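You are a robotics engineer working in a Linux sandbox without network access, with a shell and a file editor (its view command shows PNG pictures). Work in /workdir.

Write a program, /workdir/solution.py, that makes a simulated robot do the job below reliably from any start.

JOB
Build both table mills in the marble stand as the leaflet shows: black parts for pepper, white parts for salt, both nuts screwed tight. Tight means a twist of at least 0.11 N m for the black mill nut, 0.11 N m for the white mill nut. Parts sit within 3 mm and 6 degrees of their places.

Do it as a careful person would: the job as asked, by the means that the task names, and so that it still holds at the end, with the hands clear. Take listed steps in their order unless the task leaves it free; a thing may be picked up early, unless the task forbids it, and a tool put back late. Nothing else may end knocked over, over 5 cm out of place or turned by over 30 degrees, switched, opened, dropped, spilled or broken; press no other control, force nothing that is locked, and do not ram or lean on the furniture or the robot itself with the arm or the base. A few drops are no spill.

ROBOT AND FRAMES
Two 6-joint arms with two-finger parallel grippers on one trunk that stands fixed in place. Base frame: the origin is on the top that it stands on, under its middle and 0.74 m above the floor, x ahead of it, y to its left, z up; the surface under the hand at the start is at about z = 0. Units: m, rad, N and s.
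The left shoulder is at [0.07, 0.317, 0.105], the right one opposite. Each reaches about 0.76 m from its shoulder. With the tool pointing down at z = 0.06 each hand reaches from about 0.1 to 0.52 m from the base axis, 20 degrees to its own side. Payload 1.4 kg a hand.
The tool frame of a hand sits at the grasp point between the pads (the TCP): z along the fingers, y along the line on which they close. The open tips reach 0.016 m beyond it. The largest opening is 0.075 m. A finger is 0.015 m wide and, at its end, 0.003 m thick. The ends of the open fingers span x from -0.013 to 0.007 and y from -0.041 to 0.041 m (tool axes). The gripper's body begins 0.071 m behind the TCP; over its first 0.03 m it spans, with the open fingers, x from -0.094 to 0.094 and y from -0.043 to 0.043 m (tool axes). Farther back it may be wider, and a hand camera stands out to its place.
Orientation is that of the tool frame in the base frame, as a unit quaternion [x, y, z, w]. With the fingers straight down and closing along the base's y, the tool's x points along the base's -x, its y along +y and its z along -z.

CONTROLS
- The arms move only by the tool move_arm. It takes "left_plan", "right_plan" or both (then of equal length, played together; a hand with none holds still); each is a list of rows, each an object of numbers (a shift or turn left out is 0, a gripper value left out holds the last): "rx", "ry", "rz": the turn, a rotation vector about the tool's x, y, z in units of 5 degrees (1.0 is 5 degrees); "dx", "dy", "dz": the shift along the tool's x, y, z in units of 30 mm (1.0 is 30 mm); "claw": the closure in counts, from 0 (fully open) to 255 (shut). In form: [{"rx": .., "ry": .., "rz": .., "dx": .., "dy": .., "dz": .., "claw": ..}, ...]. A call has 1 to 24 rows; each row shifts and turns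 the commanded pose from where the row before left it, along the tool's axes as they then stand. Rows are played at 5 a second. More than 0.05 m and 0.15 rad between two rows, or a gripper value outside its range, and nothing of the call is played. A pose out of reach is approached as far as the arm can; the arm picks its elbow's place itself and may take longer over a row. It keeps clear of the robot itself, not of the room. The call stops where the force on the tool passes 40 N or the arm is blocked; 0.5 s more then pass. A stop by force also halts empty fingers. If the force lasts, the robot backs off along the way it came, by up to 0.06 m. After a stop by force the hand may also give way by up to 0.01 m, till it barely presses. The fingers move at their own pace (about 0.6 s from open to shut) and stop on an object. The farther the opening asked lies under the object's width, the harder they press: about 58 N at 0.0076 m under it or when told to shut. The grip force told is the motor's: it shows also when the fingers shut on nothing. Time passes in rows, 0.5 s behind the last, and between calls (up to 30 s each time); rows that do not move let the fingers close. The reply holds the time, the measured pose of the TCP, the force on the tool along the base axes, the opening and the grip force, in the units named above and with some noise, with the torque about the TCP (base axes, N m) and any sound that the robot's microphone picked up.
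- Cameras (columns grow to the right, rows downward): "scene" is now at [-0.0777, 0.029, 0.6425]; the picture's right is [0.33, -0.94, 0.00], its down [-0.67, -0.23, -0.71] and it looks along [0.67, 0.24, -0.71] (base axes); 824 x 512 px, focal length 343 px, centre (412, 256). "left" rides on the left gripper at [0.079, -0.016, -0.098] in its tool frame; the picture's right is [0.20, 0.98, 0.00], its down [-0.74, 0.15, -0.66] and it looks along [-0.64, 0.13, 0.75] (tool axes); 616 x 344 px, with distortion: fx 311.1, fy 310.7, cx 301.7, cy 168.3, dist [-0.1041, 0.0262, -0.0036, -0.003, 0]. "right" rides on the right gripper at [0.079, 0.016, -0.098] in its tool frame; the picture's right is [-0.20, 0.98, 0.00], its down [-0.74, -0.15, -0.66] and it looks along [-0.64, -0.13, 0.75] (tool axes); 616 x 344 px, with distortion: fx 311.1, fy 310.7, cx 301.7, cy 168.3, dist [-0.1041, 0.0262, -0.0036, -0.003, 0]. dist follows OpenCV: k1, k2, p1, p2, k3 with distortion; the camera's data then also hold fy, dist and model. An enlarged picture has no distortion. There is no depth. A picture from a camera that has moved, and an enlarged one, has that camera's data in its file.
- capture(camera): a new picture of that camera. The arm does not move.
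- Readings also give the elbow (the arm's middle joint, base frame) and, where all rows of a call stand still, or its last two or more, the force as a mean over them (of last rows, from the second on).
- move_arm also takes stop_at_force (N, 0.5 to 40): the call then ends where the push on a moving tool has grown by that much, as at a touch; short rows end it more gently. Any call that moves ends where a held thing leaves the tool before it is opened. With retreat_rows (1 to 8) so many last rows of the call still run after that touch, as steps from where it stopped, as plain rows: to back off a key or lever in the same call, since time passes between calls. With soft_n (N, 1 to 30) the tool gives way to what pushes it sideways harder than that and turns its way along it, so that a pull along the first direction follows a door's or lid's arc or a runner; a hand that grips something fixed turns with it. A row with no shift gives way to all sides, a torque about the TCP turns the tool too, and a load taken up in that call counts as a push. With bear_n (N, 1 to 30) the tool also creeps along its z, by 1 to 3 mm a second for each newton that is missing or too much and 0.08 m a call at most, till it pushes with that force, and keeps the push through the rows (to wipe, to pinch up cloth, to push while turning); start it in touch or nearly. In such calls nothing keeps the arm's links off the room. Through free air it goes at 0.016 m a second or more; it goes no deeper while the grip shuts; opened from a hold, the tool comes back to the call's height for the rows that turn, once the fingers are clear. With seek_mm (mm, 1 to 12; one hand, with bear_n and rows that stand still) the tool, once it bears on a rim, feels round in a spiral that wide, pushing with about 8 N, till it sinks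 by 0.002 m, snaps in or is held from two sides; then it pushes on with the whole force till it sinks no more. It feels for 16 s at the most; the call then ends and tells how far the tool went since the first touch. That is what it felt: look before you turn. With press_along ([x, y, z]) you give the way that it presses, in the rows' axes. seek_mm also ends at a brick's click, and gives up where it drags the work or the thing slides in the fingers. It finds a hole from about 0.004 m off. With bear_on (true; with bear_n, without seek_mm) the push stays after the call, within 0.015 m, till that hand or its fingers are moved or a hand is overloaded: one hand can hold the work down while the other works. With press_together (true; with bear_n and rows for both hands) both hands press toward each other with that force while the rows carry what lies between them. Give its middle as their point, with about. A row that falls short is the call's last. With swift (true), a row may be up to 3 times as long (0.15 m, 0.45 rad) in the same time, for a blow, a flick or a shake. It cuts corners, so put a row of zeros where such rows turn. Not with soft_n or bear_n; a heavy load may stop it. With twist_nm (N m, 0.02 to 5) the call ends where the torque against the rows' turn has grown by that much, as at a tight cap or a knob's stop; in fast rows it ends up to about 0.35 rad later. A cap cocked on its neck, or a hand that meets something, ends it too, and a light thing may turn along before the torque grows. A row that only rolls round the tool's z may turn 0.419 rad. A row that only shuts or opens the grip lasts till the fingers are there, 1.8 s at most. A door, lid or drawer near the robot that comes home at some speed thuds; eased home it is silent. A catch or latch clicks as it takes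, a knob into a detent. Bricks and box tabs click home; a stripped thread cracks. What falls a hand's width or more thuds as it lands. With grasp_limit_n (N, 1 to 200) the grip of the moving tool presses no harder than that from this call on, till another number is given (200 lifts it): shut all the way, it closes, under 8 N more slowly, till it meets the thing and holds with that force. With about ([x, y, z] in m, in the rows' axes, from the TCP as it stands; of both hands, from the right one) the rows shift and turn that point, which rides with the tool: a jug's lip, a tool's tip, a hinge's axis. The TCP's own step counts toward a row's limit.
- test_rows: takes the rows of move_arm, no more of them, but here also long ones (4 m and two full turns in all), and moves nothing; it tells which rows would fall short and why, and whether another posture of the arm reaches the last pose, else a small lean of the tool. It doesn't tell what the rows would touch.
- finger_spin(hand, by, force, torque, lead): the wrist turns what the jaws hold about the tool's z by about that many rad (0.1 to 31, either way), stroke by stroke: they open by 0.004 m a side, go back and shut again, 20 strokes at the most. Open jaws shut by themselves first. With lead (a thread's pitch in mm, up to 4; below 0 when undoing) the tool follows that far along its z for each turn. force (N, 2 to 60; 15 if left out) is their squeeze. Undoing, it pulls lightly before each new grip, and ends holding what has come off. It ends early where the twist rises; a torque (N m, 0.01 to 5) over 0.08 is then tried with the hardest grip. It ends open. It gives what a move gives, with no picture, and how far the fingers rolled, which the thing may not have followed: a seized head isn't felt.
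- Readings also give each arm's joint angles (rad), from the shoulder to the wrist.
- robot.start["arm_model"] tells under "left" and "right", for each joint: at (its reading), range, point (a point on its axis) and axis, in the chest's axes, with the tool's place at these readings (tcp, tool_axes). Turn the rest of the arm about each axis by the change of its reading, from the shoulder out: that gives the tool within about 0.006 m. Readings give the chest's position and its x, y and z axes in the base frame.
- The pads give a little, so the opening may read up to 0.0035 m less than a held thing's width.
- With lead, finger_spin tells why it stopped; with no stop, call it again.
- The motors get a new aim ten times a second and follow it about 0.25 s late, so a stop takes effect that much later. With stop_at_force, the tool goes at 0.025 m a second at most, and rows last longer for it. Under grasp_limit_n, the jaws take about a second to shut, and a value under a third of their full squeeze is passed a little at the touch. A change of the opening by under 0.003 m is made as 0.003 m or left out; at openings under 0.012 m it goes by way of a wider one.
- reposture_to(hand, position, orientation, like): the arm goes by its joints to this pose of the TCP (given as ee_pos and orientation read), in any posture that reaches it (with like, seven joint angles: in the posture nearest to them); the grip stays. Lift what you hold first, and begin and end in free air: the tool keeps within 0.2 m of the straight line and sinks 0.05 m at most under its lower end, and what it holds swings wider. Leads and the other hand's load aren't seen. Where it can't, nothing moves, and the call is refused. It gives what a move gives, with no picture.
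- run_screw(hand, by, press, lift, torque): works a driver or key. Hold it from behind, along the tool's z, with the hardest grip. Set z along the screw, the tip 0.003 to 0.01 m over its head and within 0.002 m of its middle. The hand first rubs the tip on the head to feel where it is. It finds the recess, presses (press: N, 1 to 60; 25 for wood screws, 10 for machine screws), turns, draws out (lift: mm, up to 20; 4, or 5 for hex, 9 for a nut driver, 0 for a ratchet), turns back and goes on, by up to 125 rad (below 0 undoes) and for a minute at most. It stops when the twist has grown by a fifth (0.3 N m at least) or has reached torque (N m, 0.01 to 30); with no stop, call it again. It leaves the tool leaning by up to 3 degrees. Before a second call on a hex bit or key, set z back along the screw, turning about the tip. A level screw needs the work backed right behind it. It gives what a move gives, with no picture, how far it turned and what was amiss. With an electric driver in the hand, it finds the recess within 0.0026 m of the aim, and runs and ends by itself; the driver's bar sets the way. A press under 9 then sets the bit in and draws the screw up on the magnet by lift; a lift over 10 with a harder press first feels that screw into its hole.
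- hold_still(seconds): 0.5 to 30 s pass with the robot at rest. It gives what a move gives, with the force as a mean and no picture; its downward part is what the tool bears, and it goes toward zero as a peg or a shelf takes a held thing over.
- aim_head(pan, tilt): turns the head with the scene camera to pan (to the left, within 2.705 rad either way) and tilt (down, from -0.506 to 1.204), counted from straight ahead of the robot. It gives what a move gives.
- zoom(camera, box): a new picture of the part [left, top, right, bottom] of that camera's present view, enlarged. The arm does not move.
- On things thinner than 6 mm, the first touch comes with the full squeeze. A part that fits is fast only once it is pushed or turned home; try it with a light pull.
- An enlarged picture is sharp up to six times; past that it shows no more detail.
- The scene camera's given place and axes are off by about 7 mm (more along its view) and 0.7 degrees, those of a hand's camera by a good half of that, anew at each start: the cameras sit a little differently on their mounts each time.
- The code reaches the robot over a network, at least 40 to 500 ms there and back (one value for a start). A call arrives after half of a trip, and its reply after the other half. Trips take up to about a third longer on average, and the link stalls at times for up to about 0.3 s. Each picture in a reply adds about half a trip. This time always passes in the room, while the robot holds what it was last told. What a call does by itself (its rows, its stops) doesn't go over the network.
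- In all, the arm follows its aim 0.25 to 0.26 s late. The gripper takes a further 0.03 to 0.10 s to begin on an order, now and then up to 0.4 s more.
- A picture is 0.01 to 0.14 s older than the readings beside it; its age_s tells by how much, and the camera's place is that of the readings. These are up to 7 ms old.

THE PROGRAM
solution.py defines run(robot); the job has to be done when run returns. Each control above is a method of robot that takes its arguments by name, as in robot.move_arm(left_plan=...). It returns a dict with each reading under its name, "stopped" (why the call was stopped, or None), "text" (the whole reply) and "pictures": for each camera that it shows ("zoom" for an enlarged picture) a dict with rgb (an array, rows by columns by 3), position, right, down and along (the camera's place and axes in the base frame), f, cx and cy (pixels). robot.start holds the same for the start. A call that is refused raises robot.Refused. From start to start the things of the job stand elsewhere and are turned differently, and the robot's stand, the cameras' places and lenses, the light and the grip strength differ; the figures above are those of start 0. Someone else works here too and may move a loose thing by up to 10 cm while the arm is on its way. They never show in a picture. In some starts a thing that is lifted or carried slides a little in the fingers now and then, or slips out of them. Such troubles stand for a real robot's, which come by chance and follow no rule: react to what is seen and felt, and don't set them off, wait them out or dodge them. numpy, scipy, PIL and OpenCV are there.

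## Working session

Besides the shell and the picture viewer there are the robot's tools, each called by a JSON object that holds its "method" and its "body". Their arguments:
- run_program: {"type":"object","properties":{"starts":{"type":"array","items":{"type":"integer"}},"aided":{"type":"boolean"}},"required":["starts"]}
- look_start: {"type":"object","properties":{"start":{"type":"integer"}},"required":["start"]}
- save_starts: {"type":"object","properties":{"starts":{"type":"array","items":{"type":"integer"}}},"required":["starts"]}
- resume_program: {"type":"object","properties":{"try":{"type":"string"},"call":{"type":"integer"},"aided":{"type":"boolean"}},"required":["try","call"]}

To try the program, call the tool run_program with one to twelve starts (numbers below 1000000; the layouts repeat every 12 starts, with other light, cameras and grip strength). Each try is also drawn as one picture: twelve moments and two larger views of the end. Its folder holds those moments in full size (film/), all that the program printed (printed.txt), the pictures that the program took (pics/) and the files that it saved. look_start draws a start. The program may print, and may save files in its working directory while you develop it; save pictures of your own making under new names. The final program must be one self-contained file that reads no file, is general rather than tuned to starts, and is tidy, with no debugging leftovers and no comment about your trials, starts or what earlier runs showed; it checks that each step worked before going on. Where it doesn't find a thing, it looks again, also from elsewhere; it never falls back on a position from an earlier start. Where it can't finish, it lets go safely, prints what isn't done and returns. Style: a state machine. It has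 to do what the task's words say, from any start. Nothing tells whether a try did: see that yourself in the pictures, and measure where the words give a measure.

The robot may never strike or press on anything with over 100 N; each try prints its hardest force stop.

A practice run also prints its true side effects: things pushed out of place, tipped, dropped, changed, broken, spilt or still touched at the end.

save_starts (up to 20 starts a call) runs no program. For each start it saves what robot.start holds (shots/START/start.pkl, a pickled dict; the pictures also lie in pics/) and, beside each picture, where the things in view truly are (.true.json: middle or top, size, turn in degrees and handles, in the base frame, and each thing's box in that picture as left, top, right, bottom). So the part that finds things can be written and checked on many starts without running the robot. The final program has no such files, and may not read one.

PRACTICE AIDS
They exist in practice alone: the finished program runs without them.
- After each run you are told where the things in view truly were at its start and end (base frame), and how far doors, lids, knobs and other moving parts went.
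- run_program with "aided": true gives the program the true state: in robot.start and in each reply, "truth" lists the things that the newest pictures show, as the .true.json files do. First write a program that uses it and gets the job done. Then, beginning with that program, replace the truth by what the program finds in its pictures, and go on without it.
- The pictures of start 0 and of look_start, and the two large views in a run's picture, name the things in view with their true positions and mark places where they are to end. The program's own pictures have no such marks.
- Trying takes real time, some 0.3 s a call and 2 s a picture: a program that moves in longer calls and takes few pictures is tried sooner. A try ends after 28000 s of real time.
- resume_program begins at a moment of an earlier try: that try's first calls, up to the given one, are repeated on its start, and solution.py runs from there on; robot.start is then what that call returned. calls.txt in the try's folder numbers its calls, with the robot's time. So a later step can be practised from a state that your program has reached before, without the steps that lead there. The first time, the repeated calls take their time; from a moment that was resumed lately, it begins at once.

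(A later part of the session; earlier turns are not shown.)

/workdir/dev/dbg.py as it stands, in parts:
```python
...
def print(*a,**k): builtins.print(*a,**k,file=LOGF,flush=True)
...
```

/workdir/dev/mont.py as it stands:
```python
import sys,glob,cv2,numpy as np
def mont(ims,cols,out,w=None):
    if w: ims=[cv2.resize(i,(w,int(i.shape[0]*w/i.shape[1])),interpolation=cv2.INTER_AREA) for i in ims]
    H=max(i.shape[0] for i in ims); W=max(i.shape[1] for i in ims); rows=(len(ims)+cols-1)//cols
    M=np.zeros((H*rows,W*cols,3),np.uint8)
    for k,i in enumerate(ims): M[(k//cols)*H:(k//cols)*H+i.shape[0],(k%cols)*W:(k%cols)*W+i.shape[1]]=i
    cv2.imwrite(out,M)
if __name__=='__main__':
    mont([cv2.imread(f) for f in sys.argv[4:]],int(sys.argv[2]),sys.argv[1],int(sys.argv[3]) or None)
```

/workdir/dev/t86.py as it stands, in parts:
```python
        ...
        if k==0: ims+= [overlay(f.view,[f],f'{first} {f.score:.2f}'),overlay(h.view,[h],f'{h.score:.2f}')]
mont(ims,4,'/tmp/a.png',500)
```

{"method": "run_program", "body": {"starts": [135,136,137,138,139,140,141,142,143]}}

```text
start 135: the program ran to its end; ended at 1169 s after 942 calls; force stops 0; side effects: none; picture: runs/056_start135/film.png
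truly, at the start (base frame, m): marble mill stand middle [0.368, 0.299, 0.013], turned -89.0 degrees; peppercorn jar middle [0.404, 0.023, 0.074], turned 116.0 degrees; mill spring middle [0.451, 0.374, 0.008], turned -151.0 degrees; black grinding ring middle [0.417, 0.106, 0.012], turned -120.0 degrees; black grinding cone middle [0.407, 0.441, 0.01], turned -131.0 degrees; steel mill crown middle [0.558, -0.094, 0.025], turned -149.0 degrees; rock salt jar middle [0.208, 0.096, 0.074], turned -10.0 degrees; mill spring middle [0.292, 0.373, 0.008], turned 109.0 degrees; white grinding ring middle [0.142, 0.427, 0.012], turned -114.0 degrees; steel mill crown middle [0.315, 0.092, 0.025], turned 99.0 degrees; white mill nut middle [0.397, -0.076, 0.009], turned 50.0 degrees; red crossbar middle [0.4, -0.3, 0.021], turned 0.0 degrees; bar rest middle [0.4, -0.255, 0.007], turned 0.0 degrees; funnel bridge middle [0.4, -0.215, 0.018], turned 0.0 degrees; black thumb nut middle [0.465, -0.43, 0.009], turned -180.0 degrees; red press base middle [0.35, -0.465, 0.097], turned -90.0 degrees
truly, at the end (base frame, m): marble mill stand middle [0.368, 0.299, 0.013], turned -89.0 degrees; peppercorn jar middle [0.377, 0.355, 0.086], turned 66.0 degrees; mill spring middle [0.378, 0.245, 0.116], turned -170.0 degrees; black grinding ring middle [0.378, 0.355, 0.12], turned -166.0 degrees; black grinding cone middle [0.377, 0.355, 0.134], turned -141.0 degrees; steel mill crown middle [0.379, 0.244, 0.127], turned -157.0 degrees; rock salt jar middle [0.378, 0.244, 0.086], turned -39.0 degrees; steel mill crown middle [0.377, 0.355, 0.127], turned 56.0 degrees; black mill nut middle [0.377, 0.355, 0.16], turned 77.0 degrees; white mill nut middle [0.378, 0.244, 0.16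], turned 51.0 degrees
the jar of the pepper mill is in place
the jar of the salt mill is in place
the spring of the pepper mill is in place
the spring of the salt mill is in place
the ring of the pepper mill is in place
the ring of the salt mill is in place
the cone of the pepper mill is in place
the cone of the salt mill is in place
the crown of the pepper mill is in place
the crown of the salt mill is in place
the nut of the pepper mill is in place
the nut of the pepper mill is tight
the nut of the salt mill is in place
the nut of the salt mill is tight
both mills are built

start 136: the program ran to its end; ended at 1546 s after 936 calls; force stops 0; side effects: none; picture: runs/056_start136/film.png
truly, at the start (base frame, m): marble mill stand middle [0.338, 0.267, 0.013], turned -91.0 degrees; peppercorn jar middle [0.152, 0.009, 0.074], turned -17.0 degrees; mill spring middle [0.327, 0.04, 0.008], turned 61.0 degrees; black grinding ring middle [0.466, 0.256, 0.012], turned 56.0 degrees; black grinding cone middle [0.435, 0.351, 0.01], turned -29.0 degrees; steel mill crown middle [0.226, -0.203, 0.025], turned -3.0 degrees; rock salt jar middle [0.461, -0.208, 0.074], turned -94.0 degrees; mill spring middle [0.411, 0.414, 0.008], turned -139.0 degrees; white grinding ring middle [0.157, 0.236, 0.012], turned 41.0 degrees; steel mill crown middle [0.402, 0.102, 0.025], turned 177.0 degrees; black mill nut middle [0.31, 0.421, 0.009], turned -99.0 degrees; white mill nut middle [0.492, 0.396, 0.009], turned -48.0 degrees; funnel bridge middle [0.4, -0.315, 0.018], turned 0.0 degrees; bar rest middle [0.4, -0.355, 0.007], turned 0.0 degrees; red crossbar middle [0.4, -0.4, 0.021], turned 0.0 degrees; mill parts board middle [0.245, 0.235, 0.01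], turned -90.0 degrees
truly, at the end (base frame, m): marble mill stand middle [0.338, 0.267, 0.013], turned -91.0 degrees; peppercorn jar middle [0.349, 0.323, 0.086], turned 28.0 degrees; black grinding ring middle [0.348, 0.323, 0.12], turned -17.0 degrees; black grinding cone middle [0.348, 0.323, 0.134], turned -10.0 degrees; steel mill crown middle [0.348, 0.324, 0.127], turned 41.0 degrees; rock salt jar middle [0.347, 0.212, 0.086], turned -18.0 degrees; mill spring middle [0.346, 0.212, 0.116], turned 101.0 degrees; steel mill crown middle [0.347, 0.212, 0.127], turned 167.0 degrees; black mill nut middle [0.349, 0.323, 0.16], turned -150.0 degrees; white mill nut middle [0.347, 0.212, 0.16], turned -47.0 degrees
the jar of the pepper mill is in place
the jar of the salt mill is in place
the spring of the pepper mill is in place
the spring of the salt mill is in place
the ring of the pepper mill is in place
the ring of the salt mill is in place
the cone of the pepper mill is in place
the cone of the salt mill is in place
the crown of the pepper mill is in place
the crown of the salt mill is in place
the nut of the pepper mill is in place
the nut of the pepper mill is tight
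the nut of the salt mill is in place
the nut of the salt mill is tight
both mills are built

start 137: the program ran to its end; ended at 1285 s after 947 calls; force stops 0; side effects: none; picture: runs/056_start137/film.png
truly, at the start (base frame, m): marble mill stand middle [0.29, 0.274, 0.013], turned -93.0 degrees; peppercorn jar middle [0.39, 0.026, 0.074], turned 3.0 degrees; mill spring middle [0.302, 0.082, 0.008], turned 33.0 degrees; black grinding ring middle [0.346, 0.527, 0.012], turned -144.0 degrees; black grinding cone middle [0.567, 0.394, 0.01], turned 140.0 degrees; steel mill crown middle [0.15, -0.104, 0.025], turned -178.0 degrees; rock salt jar middle [0.06, 0.128, 0.074], turned -156.0 degrees; mill spring middle [0.251, 0.133, 0.008], turned 84.0 degrees; white grinding ring middle [0.246, 0.496, 0.012], turned 103.0 degrees; steel mill crown middle [0.146, 0.045, 0.025], turned -81.0 degrees; black mill nut middle [0.399, 0.281, 0.009], turned -88.0 degrees; white mill nut middle [0.357, -0.045, 0.009], turned 75.0 degrees; funnel bridge middle [0.35, -0.265, 0.018], turned 0.0 degrees; red crossbar middle [0.35, -0.35, 0.021], turned 0.0 degrees; bar rest middle [0.35, -0.305, 0.007], turned 0.0 degrees; black thumb nut middle [0.415, -0.48, 0.009], turned -180.0 degrees
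truly, at the end (base frame, m): marble mill stand middle [0.291, 0.274, 0.013], turned -93.0 degrees; peppercorn jar middle [0.303, 0.329, 0.086], turned -10.0 degrees; black grinding ring middle [0.303, 0.329, 0.12], turned 65.0 degrees; black grinding cone middle [0.302, 0.329, 0.134], turned 73.0 degrees; steel mill crown middle [0.303, 0.33, 0.127], turned -159.0 degrees; rock salt jar middle [0.298, 0.218, 0.086], turned -153.0 degrees; steel mill crown middle [0.298, 0.218, 0.127], turned -83.0 degrees; black mill nut middle [0.303, 0.329, 0.16], turned 162.0 degrees; white mill nut middle [0.298, 0.218, 0.16], turned 81.0 degrees
the jar of the pepper mill is in place
the jar of the salt mill is in place
the spring of the pepper mill is in place
the spring of the salt mill is in place
the ring of the pepper mill is in place
the ring of the salt mill is in place
the cone of the pepper mill is in place
the cone of the salt mill is in place
the crown of the pepper mill is in place
the crown of the salt mill is in place
the nut of the pepper mill is in place
the nut of the pepper mill is tight
the nut of the salt mill is in place
the nut of the salt mill is tight
both mills are built

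start 138: the program ran to its end; ended at 1477 s after 1018 calls; force stops 0; side effects: none; picture: runs/056_start138/film.png
truly, at the start (base frame, m): marble mill stand middle [0.395, 0.281, 0.013], turned 92.0 degrees; peppercorn jar middle [0.456, -0.12, 0.074], turned 90.0 degrees; mill spring middle [0.238, 0.095, 0.017], turned -112.0 degrees; black grinding ring middle [0.436, -0.045, 0.012], turned 68.0 degrees; black grinding cone middle [0.125, 0.014, 0.01], turned -112.0 degrees; steel mill crown middle [0.493, -0.294, 0.025], turned 43.0 degrees; rock salt jar middle [0.276, -0.214, 0.074], turned 151.0 degrees; mill spring middle [0.483, 0.184, 0.008], turned 120.0 degrees; white grinding ring middle [0.524, 0.258, 0.012], turned 119.0 degrees; white grinding cone middle [0.105, 0.143, 0.01], turned 12.0 degrees; steel mill crown middle [0.326, 0.047, 0.025], turned 95.0 degrees; black mill nut middle [0.138, 0.237, 0.009], turned -56.0 degrees; white mill nut middle [0.263, -0.009, 0.009], turned -8.0 degrees; mill parts board middle [0.256, 0.184, 0.01], turned -91.0 degrees; funnel bridge middle [0.4, -0.415, 0.018], turned 0.0 degrees; bar rest middle [0.4, -0.455, 0.007], turned 0.0 degrees
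truly, at the end (base frame, m): marble mill stand middle [0.396, 0.281, 0.013], turned 92.0 degrees; peppercorn jar middle [0.391, 0.227, 0.086], turned 98.0 degrees; steel mill crown middle [0.391, 0.227, 0.127], turned 138.0 degrees; rock salt jar middle [0.385, 0.337, 0.086], turned 176.0 degrees; mill spring middle [0.385, 0.337, 0.116], turned 50.0 degrees; white grinding ring middle [0.385, 0.337, 0.12], turned 133.0 degrees; steel mill crown middle [0.385, 0.338, 0.127], turned 99.0 degrees; black mill nut middle [0.391, 0.227, 0.16], turned -6.0 degrees; white mill nut middle [0.385, 0.337, 0.16], turned 36.0 degrees
the jar of the salt mill is in place
the jar of the pepper mill is in place
the spring of the salt mill is in place
the spring of the pepper mill is in place
the ring of the salt mill is in place
the ring of the pepper mill is in place
the cone of the salt mill is in place
the cone of the pepper mill is in place
the crown of the salt mill is in place
the crown of the pepper mill is in place
the nut of the salt mill is in place
the nut of the salt mill is tight
the nut of the pepper mill is in place
the nut of the pepper mill is tight
both mills are built

start 139: the program ran to its end; ended at 1300 s after 1058 calls; force stops 0; side effects: none; picture: runs/056_start139/film.png
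truly, at the start (base frame, m): marble mill stand middle [0.298, 0.165, 0.013], turned -86.0 degrees; peppercorn jar middle [0.372, -0.311, 0.074], turned -87.0 degrees; mill spring middle [0.153, -0.142, 0.008], turned -138.0 degrees; black grinding ring middle [0.182, -0.01, 0.012], turned 141.0 degrees; black grinding cone middle [0.245, 0.37, 0.01], turned 9.0 degrees; steel mill crown middle [0.516, -0.348, 0.025], turned -107.0 degrees; rock salt jar middle [0.32, -0.203, 0.074], turned -126.0 degrees; mill spring middle [0.434, 0.099, 0.008], turned -103.0 degrees; white grinding ring middle [0.444, 0.256, 0.012], turned 126.0 degrees; white grinding cone middle [0.296, -0.297, 0.01], turned 10.0 degrees; steel mill crown middle [0.406, 0.032, 0.025], turned -177.0 degrees; black mill nut middle [0.402, 0.192, 0.009], turned 132.0 degrees; white mill nut middle [0.531, 0.309, 0.009], turned 131.0 degrees; funnel bridge middle [0.35, -0.415, 0.018], turned 0.0 degrees; bar rest middle [0.35, -0.455, 0.007], turned 0.0 degrees; red crossbar middle [0.35, -0.5, 0.021], turned 0.0 degrees
truly, at the end (base frame, m): marble mill stand middle [0.299, 0.165, 0.013], turned -86.0 degrees; peppercorn jar middle [0.304, 0.221, 0.086], turned 107.0 degrees; steel mill crown middle [0.312, 0.111, 0.127], turned 179.0 degrees; rock salt jar middle [0.312, 0.111, 0.086], turned 101.0 degrees; mill spring middle [0.312, 0.111, 0.116], turned 150.0 degrees; white grinding ring middle [0.312, 0.11, 0.12], turned -32.0 degrees; steel mill crown middle [0.304, 0.221, 0.127], turned -80.0 degrees; black mill nut middle [0.304, 0.221, 0.16], turned -47.0 degrees; white mill nut middle [0.312, 0.111, 0.16], turned -50.0 degrees
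the jar of the pepper mill is in place
the jar of the salt mill is in place
the spring of the pepper mill is in place
the spring of the salt mill is in place
the ring of the pepper mill is in place
the ring of the salt mill is in place
the cone of the pepper mill is in place
the cone of the salt mill is in place
the crown of the pepper mill is in place
the crown of the salt mill is in place
the nut of the pepper mill is in place
the nut of the pepper mill is tight
the nut of the salt mill is in place
the nut of the salt mill is tight
both mills are built

start 140: the program ran to its end; ended at 1417 s after 1177 calls; force stops 0; side effects: none; picture: runs/056_start140/film.png
truly, at the start (base frame, m): marble mill stand middle [0.412, 0.259, 0.013], turned -122.0 degrees; peppercorn jar middle [0.455, -0.009, 0.074], turned -128.0 degrees; mill spring middle [0.27, 0.062, 0.006], turned 26.0 degrees; black grinding ring middle [0.216, 0.347, 0.012], turned -115.0 degrees; black grinding cone middle [0.571, 0.346, 0.01], turned 92.0 degrees; steel mill crown middle [0.46, -0.116, 0.025], turned 2.0 degrees; rock salt jar middle [0.146, -0.013, 0.074], turned 91.0 degrees; mill spring middle [0.184, 0.26, 0.017], turned -70.0 degrees; white grinding ring middle [0.275, 0.412, 0.012], turned -28.0 degrees; white grinding cone middle [0.185, -0.191, 0.01], turned -79.0 degrees; steel mill crown middle [0.244, -0.291, 0.025], turned -5.0 degrees; black mill nut middle [0.385, 0.08, 0.009], turned -74.0 degrees; white mill nut middle [0.326, -0.057, 0.009], turned -21.0 degrees; funnel bridge middle [0.4, -0.365, 0.018], turned 0.0 degrees; bar rest middle [0.4, -0.405, 0.007], turned 0.0 degrees; red crossbar middle [0.4, -0.45, 0.021], turned 0.0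 degrees
truly, at the end (base frame, m): marble mill stand middle [0.413, 0.259, 0.013], turned -122.0 degrees; peppercorn jar middle [0.45, 0.302, 0.086], turned -174.0 degrees; black grinding cone middle [0.45, 0.302, 0.134], turned 40.0 degrees; steel mill crown middle [0.45, 0.302, 0.127], turned -26.0 degrees; rock salt jar middle [0.392, 0.209, 0.086], turned 83.0 degrees; steel mill crown middle [0.392, 0.209, 0.127], turned -10.0 degrees; black mill nut middle [0.45, 0.302, 0.16], turned -116.0 degrees; white mill nut middle [0.392, 0.209, 0.16], turned -123.0 degrees
the jar of the pepper mill is in place
the jar of the salt mill is in place
the spring of the pepper mill is in place
the spring of the salt mill is in place
the ring of the pepper mill is in place
the ring of the salt mill is in place
the cone of the pepper mill is in place
the cone of the salt mill is in place
the crown of the pepper mill is in place
the crown of the salt mill is in place
the nut of the pepper mill is in place
the nut of the pepper mill is tight
deliver: the left arm stopped in row 15 (left hand): the held thing left the tool
the nut of the salt mill is in place
the nut of the salt mill is tight
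both mills are built

start 141: the program ran to its end; ended at 1296 s after 1005 calls; force stops 0; side effects: none; picture: runs/056_start141/film.png
truly, at the start (base frame, m): marble mill stand middle [0.33, 0.273, 0.013], turned -87.0 degrees; peppercorn jar middle [0.365, 0.026, 0.074], turned -91.0 degrees; mill spring middle [0.532, 0.458, 0.008], turned 140.0 degrees; steel mill crown middle [0.494, -0.123, 0.025], turned -122.0 degrees; rock salt jar middle [0.219, 0.049, 0.074], turned -175.0 degrees; mill spring middle [0.391, 0.133, 0.008], turned 48.0 degrees; white grinding cone middle [0.223, 0.119, 0.01], turned 154.0 degrees; steel mill crown middle [0.11, -0.091, 0.025], turned 122.0 degrees; black mill nut middle [0.287, 0.121, 0.009], turned 44.0 degrees; white mill nut middle [0.116, 0.209, 0.009], turned -85.0 degrees; funnel bridge middle [0.35, -0.265, 0.018], turned 0.0 degrees; red crossbar middle [0.35, -0.35, 0.021], turned 0.0 degrees; bar rest middle [0.35, -0.305, 0.007], turned 0.0 degrees; black thumb nut middle [0.415, -0.48, 0.009], turned -180.0 degrees; leaflet middle [0.577, 0.147, 0.133], turned -89.0 degrees; mill parts board middle [0.195, 0.285, 0.01], turned -90.0 degrees
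truly, at the end (base frame, m): marble mill stand middle [0.331, 0.273, 0.013], turned -87.0 degrees; peppercorn jar middle [0.338, 0.329, 0.086], turned -75.0 degrees; steel mill crown middle [0.342, 0.219, 0.127], turned -138.0 degrees; rock salt jar middle [0.342, 0.219, 0.086], turned -155.0 degrees; mill spring middle [0.342, 0.22, 0.116], turned -54.0 degrees; steel mill crown middle [0.337, 0.33, 0.127], turned -159.0 degrees; black mill nut middle [0.338, 0.329, 0.16], turned 95.0 degrees; white mill nut middle [0.342, 0.219, 0.16], turned -151.0 degrees
the jar of the pepper mill is in place
the jar of the salt mill is in place
the spring of the pepper mill is in place
the spring of the salt mill is in place
the ring of the pepper mill is in place
the ring of the salt mill is in place
the cone of the pepper mill is in place
the cone of the salt mill is in place
the crown of the pepper mill is in place
the crown of the salt mill is in place
the nut of the pepper mill is in place
the nut of the pepper mill is tight
the nut of the salt mill is in place
the nut of the salt mill is tight
both mills are built

start 142: the program ran to its end; ended at 1219 s after 978 calls; force stops 0; side effects: none; picture: runs/056_start142/film.png
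truly, at the start (base frame, m): marble mill stand middle [0.38, 0.301, 0.013], turned -89.0 degrees; peppercorn jar middle [0.246, 0.042, 0.074], turned -123.0 degrees; mill spring middle [0.461, 0.28, 0.008], turned 32.0 degrees; black grinding ring middle [0.478, 0.346, 0.012], turned -82.0 degrees; black grinding cone middle [0.223, 0.517, 0.01], turned 115.0 degrees; steel mill crown middle [0.484, -0.071, 0.025], turned 144.0 degrees; rock salt jar middle [0.38, 0.129, 0.074], turned 36.0 degrees; white grinding ring middle [0.506, 0.484, 0.012], turned -66.0 degrees; white grinding cone middle [0.355, 0.521, 0.01], turned -179.0 degrees; steel mill crown middle [0.373, 0.031, 0.025], turned 41.0 degrees; black mill nut middle [0.46, 0.017, 0.009], turned -135.0 degrees; white mill nut middle [0.284, 0.132, 0.009], turned -8.0 degrees; red crossbar middle [0.4, -0.3, 0.021], turned 0.0 degrees; bar rest middle [0.4, -0.255, 0.007], turned 0.0 degrees; funnel bridge middle [0.4, -0.215, 0.018], turned 0.0 degrees; black thumb nut middle [0.465, -0.43, 0.009], turned -180.0 degrees
truly, at the end (base frame, m): marble mill stand middle [0.38, 0.301, 0.013], turned -89.0 degrees; peppercorn jar middle [0.388, 0.357, 0.086], turned -71.0 degrees; mill spring middle [0.389, 0.247, 0.116], turned -49.0 degrees; black grinding ring middle [0.387, 0.358, 0.12], turned -8.0 degrees; steel mill crown middle [0.39, 0.247, 0.127], turned 22.0 degrees; rock salt jar middle [0.39, 0.247, 0.086], turned -109.0 degrees; white grinding ring middle [0.389, 0.247, 0.12], turned 113.0 degrees; white grinding cone middle [0.389, 0.247, 0.134], turned -16.0 degrees; steel mill crown middle [0.387, 0.357, 0.127], turned 85.0 degrees; black mill nut middle [0.388, 0.357, 0.16], turned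 -72.0 degrees; white mill nut middle [0.39, 0.247, 0.16], turned -114.0 degrees
the jar of the pepper mill is in place
the jar of the salt mill is in place
the spring of the pepper mill is in place
the spring of the salt mill is in place
the ring of the pepper mill is in place
the ring of the salt mill is in place
the cone of the pepper mill is in place
the cone of the salt mill is in place
the crown of the pepper mill is in place
the crown of the salt mill is in place
the nut of the pepper mill is in place
the nut of the pepper mill is tight
the nut of the salt mill is in place
the nut of the salt mill is tight
both mills are built

start 143: the program ran to its end; ended at 1780 s after 1131 calls; force stops 0; side effects: none; picture: runs/056_start143/film.png
truly, at the start (base frame, m): marble mill stand middle [0.384, 0.333, 0.013], turned -99.0 degrees; peppercorn jar middle [0.432, 0.147, 0.074], turned -21.0 degrees; mill spring middle [0.512, 0.507, 0.008], turned 72.0 degrees; black grinding ring middle [0.318, 0.162, 0.012], turned 78.0 degrees; black grinding cone middle [0.215, 0.566, 0.01], turned -12.0 degrees; steel mill crown middle [0.508, -0.095, 0.025], turned 36.0 degrees; rock salt jar middle [0.363, 0.064, 0.074], turned -89.0 degrees; mill spring middle [0.374, 0.512, 0.008], turned -35.0 degrees; white grinding ring middle [0.149, 0.389, 0.012], turned -16.0 degrees; white grinding cone middle [0.432, 0.513, 0.01], turned 147.0 degrees; steel mill crown middle [0.19, 0.129, 0.025], turned 83.0 degrees; black mill nut middle [0.126, 0.201, 0.009], turned -10.0 degrees; white mill nut middle [0.429, 0.033, 0.009], turned -45.0 degrees; red crossbar middle [0.4, -0.3, 0.021], turned 0.0 degrees; bar rest middle [0.4, -0.255, 0.007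], turned 0.0 degrees; funnel bridge middle [0.4, -0.215, 0.018], turned 0.0 degrees
truly, at the end (base frame, m): marble mill stand middle [0.385, 0.333, 0.013], turned -100.0 degrees; peppercorn jar middle [0.403, 0.387, 0.086], turned -110.0 degrees; mill spring middle [0.403, 0.387, 0.116], turned -56.0 degrees; black grinding cone middle [0.402, 0.387, 0.134], turned 169.0 degrees; steel mill crown middle [0.385, 0.278, 0.127], turned -71.0 degrees; rock salt jar middle [0.385, 0.278, 0.086], turned 168.0 degrees; mill spring middle [0.385, 0.279, 0.116], turned 158.0 degrees; white grinding ring middle [0.385, 0.278, 0.12], turned -129.0 degrees; white grinding cone middle [0.385, 0.279, 0.134], turned -15.0 degrees; steel mill crown middle [0.403, 0.387, 0.127], turned -12.0 degrees; black mill nut middle [0.403, 0.387, 0.16], turned -125.0 degrees; white mill nut middle [0.385, 0.278, 0.16], turned -131.0 degrees
the jar of the pepper mill is in place
the jar of the salt mill is in place
the spring of the pepper mill is in place
the spring of the salt mill is in place
the ring of the pepper mill is in place
pick: the left hand got no hold of the white ring
the ring of the salt mill is in place
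the cone of the pepper mill is in place
the cone of the salt mill is in place
the crown of the pepper mill is in place
pick: the left arm stopped in row 4 (left hand): the held thing left the tool
the crown of the salt mill is in place
the nut of the pepper mill is in place
the nut of the pepper mill is tight
the nut of the salt mill is in place
the nut of the salt mill is tight
both mills are built
```

```bash
cd /workdir/dev; ls ../runs/056_start140/film; python - <<'E'
import cv2,glob
from mont import mont
ims=[]
for s in range(135,144):
    F=sorted(glob.glob(f'../runs/056_start{s}/film/*')); im=cv2.imread(F[-1]); cv2.putText(im,str(s),(6,30),0,1,(255,255,0),2); ims.append(im)
print(F[-3:],im.shape)
mont(ims,3,'/tmp/a.png',620)
E
```

```text
00_0s.png
01_40s.png
02_90s.png
03_129s.png
04_209s.png
05_325s.png
06_503s.png
07_657s.png
08_812s.png
09_959s.png
10_1186s.png
11_1417s.png
['../runs/056_start143/film/09_1218s.png', '../runs/056_start143/film/10_1505s.png', '../runs/056_start143/film/11_1780s.png'] (400, 640, 3)
```

View /tmp/a.png

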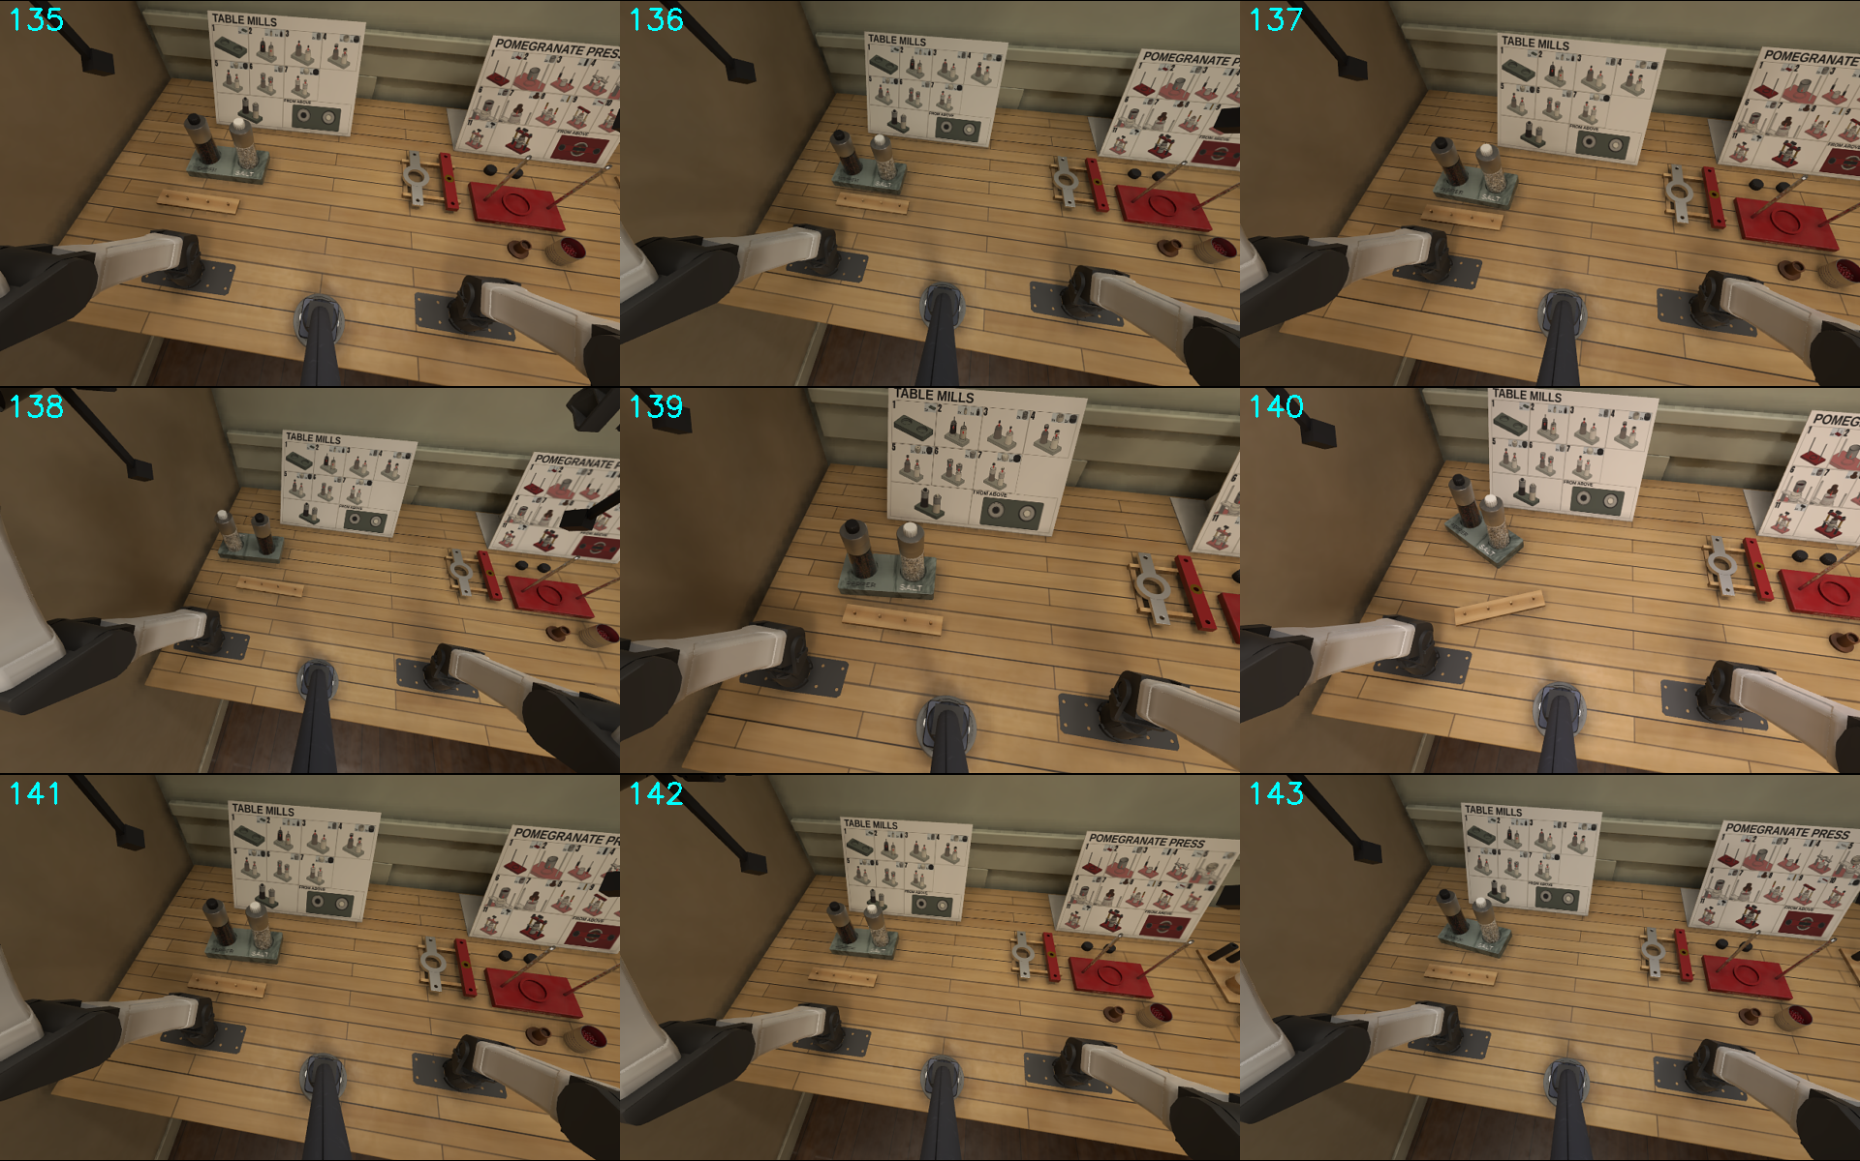

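```bash
cd /workdir; for r in 036_start48 036_start58 034_start46; do echo $r; grep "stroke" runs/$r/log.txt | awk '$4>0' | cut -c1-170; done
```

```text
036_start48
    stroke 934 141.07 13 0 1.59 [-0.9  0.   2.8] [-0.05, -0.14, 0.01] [('b', 150.0, 159.0)]
    stroke 941 140.62 13 0 1.59 [-2.2 -0.8  1.9] [-0.03, -0.1, 0.0] [('b', 59.0, 158.0)]
    stroke 949 140.38 14 1 0.3 [-1.8 -0.1  1.1] [0.05, -0.01, -0.07] [('b', 330.0, 156.0)]
    stroke 955 140.38 14 0 0.37 [-1.3  0.1  0.4] [0.07, 0.0, -0.02] [('b', 310.0, 151.0)]
    stroke 961 140.4 15 1 0.05 [-1.3 -0.3  1.3] [0.06, 0.01, -0.04] [('b', 308.0, 148.0)]
    stroke 967 140.4 15 0 0.39 [-1.9 -0.1  1.2] [0.02, 0.01, -0.02] [('b', 308.0, 150.0)]
    stroke 973 140.41 15 1 0.06 [-1.   0.1  0.3] [0.05, 0.04, -0.04] [('b', 307.0, 151.0)]
    stroke 979 140.41 16 0 0.39 [-1.7  0.3  1.9] [0.1, -0.07, -0.01] [('b', 307.0, 151.0)]
    stroke 985 140.4 16 1 0.06 [-1.7 -0.8  1.6] [0.09, 0.04, -0.01] [('b', 307.0, 149.0)]
    stroke 991 140.43 17 2 0.08 [-2.2  0.5  0.1] [0.03, 0.01, -0.05] [('b', 307.0, 150.0)]
    stroke 1112 140.94 13 0 1.58 [-1.6  1.   3.6] [-0.11, -0.04, -0.01] [('b', 306.0, 151.0), ('w', 266.0, 91.0)]
    stroke 1119 140.74 13 0 1.59 [-1.5  0.4  2.4] [-0.06, -0.07, 0.04] [('b', 306.0, 151.0), ('w', 177.0, 90.0)]
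    stroke 1124 140.39 14 0 1.39 [0.2 0.1 4.7] [0.01, -0.07, -0.02] [('b', 306.0, 151.0), ('w', 87.0, 89.0)]
    stroke 1129 140.28 14 1 0.06 [-1.3  0.   0.2] [0.04, -0.02, -0.06] [('b', 306.0, 151.0), ('w', 27.0, 84.0)]
    stroke 1134 140.59 15 2 0.06 [-1.8  0.9  1.1] [0.04, -0.06, -0.07] [('b', 306.0, 151.0), ('w', 27.0, 84.0)]
036_start58
    stroke 1150 140.97 13 0 1.59 [-1.2 -1.   3.2] [-0.01, -0.17, -0.01] [('b', 276.0, -180.0)]
    stroke 1159 140.33 13 0 1.59 [-1.6 -0.3  4.7] [-0.09, -0.09, 0.0] [('b', 184.0, 179.0)]
    stroke 1167 140.14 14 0 1.59 [-1.8  0.6  2.1] [-0.06, -0.18, 0.12] [('b', 93.0, 178.0)]
    stroke 1173 139.98 14 1 0.14 [-1.  -0.4  1.4] [0.07, -0.05, -0.01] [('b', 10.0, 170.0)]
    stroke 1179 139.91 15 2 0.15 [-1.9 -1.3  1. ] [0.03, 0.02, -0.01] [('b', 2.0, 170.0)]
    stroke 1308 140.7 13 0 1.6 [-2.4 -0.4  1.3] [-0.07, -0.11, 0.01] [('b', 0.0, 170.0), ('w', 315.0, 88.0)]
    stroke 1315 140.57 13 0 1.59 [-1.1 -0.6  1.3] [-0.1, -0.14, 0.0] [('b', 0.0, 170.0), ('w', 224.0, 87.0)]
    stroke 1322 140.35 14 0 1.59 [-1.9 -0.2  2.3] [-0.14, -0.08, 0.0] [('b', 0.0, 170.0), ('w', 133.0, 87.0)]
    stroke 1327 140.1 14 0 0.91 [ 1.  -1.3  1.8] [0.01, -0.09, -0.04] [('b', 0.0, 170.0), ('w', 43.0, 86.0)]
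    stroke 1333 140.2 15 0 0.41 [ 0.  -0.8  2.1] [0.04, -0.01, -0.02] [('b', 0.0, 170.0), ('w', 348.0, 90.0)]
    stroke 1339 140.15 15 1 0.07 [-1.6 -0.3  0.5] [0.11, 0.04, -0.05] [('b', 0.0, 170.0), ('w', 347.0, 89.0)]
    stroke 1345 140.18 15 0 0.46 [-0.4 -0.5  0.8] [0.04, -0.04, -0.03] [('b', 0.0, 170.0), ('w', 347.0, 90.0)]
    stroke 1351 140.22 16 1 0.05 [-1.9 -1.2  1.5] [0.12, -0.01, -0.02] [('b', 0.0, 170.0), ('w', 344.0, 90.0)]
    stroke 1357 140.08 16 2 0.05 [-2.6  0.1  0.4] [0.09, 0.02, -0.09] [('b', 0.0, 170.0), ('w', 343.0, 88.0)]
034_start46
    stroke 669 141.05 13 0 1.59 [-2.3 -0.4  2.3] [-0.1, -0.14, 0.03] [('b', 19.0, -107.0)]
    stroke 678 140.75 13 0 1.59 [-1.9 -0.7  1.7] [-0.06, -0.19, 0.03] [('b', 288.0, -107.0)]
    stroke 685 140.34 14 0 1.59 [-1.7 -0.1  1.2] [-0.13, -0.13, 0.0] [('b', 197.0, -107.0)]
    stroke 693 140.1 14 0 1.6 [-1.8 -1.4  1. ] [-0.11, -0.14, -0.02] [('b', 107.0, -108.0)]
    stroke 699 139.88 15 0 0.67 [-0.3 -1.3  1.7] [-0.04, -0.09, -0.04] [('b', 17.0, -109.0)]
    stroke 705 139.86 15 1 0.17 [-0.8 -0.6  2.3] [0.06, -0.06, 0.01] [('b', 343.0, -112.0)]
    stroke 711 139.84 15 2 0.19 [-0.3 -0.9  1.6] [0.07, 0.01, -0.05] [('b', 342.0, -113.0)]
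    stroke 846 141.06 13 0 1.59 [ 0.3 -0.5  5.5] [-0.05, -0.13, 0.06] [('b', 341.0, -113.0), ('w', 313.0, 154.0)]
    stroke 853 140.72 13 0 1.59 [-1.6 -0.3  2.5] [-0.12, -0.1, 0.05] [('b', 341.0, -113.0), ('w', 221.0, 153.0)]
    stroke 860 140.42 14 0 1.59 [-1.3  0.2  3.4] [-0.08, -0.15, 0.04] [('b', 341.0, -113.0), ('w', 131.0, 152.0)]
    stroke 866 140.21 14 0 1.23 [ 0.2 -0.1  1. ] [0.02, -0.12, 0.02] [('b', 341.0, -113.0), ('w', 40.0, 152.0)]
    stroke 872 140.03 15 1 0.13 [-2.2 -0.2  0.9] [0.08, -0.06, -0.02] [('b', 341.0, -113.0), ('w', 344.0, 141.0)]
    stroke 878 140.06 15 2 0.15 [-2.6  0.2  0.2] [0.02, -0.04, -0.08] [('b', 341.0, -113.0), ('w', 343.0, 141.0)]
```

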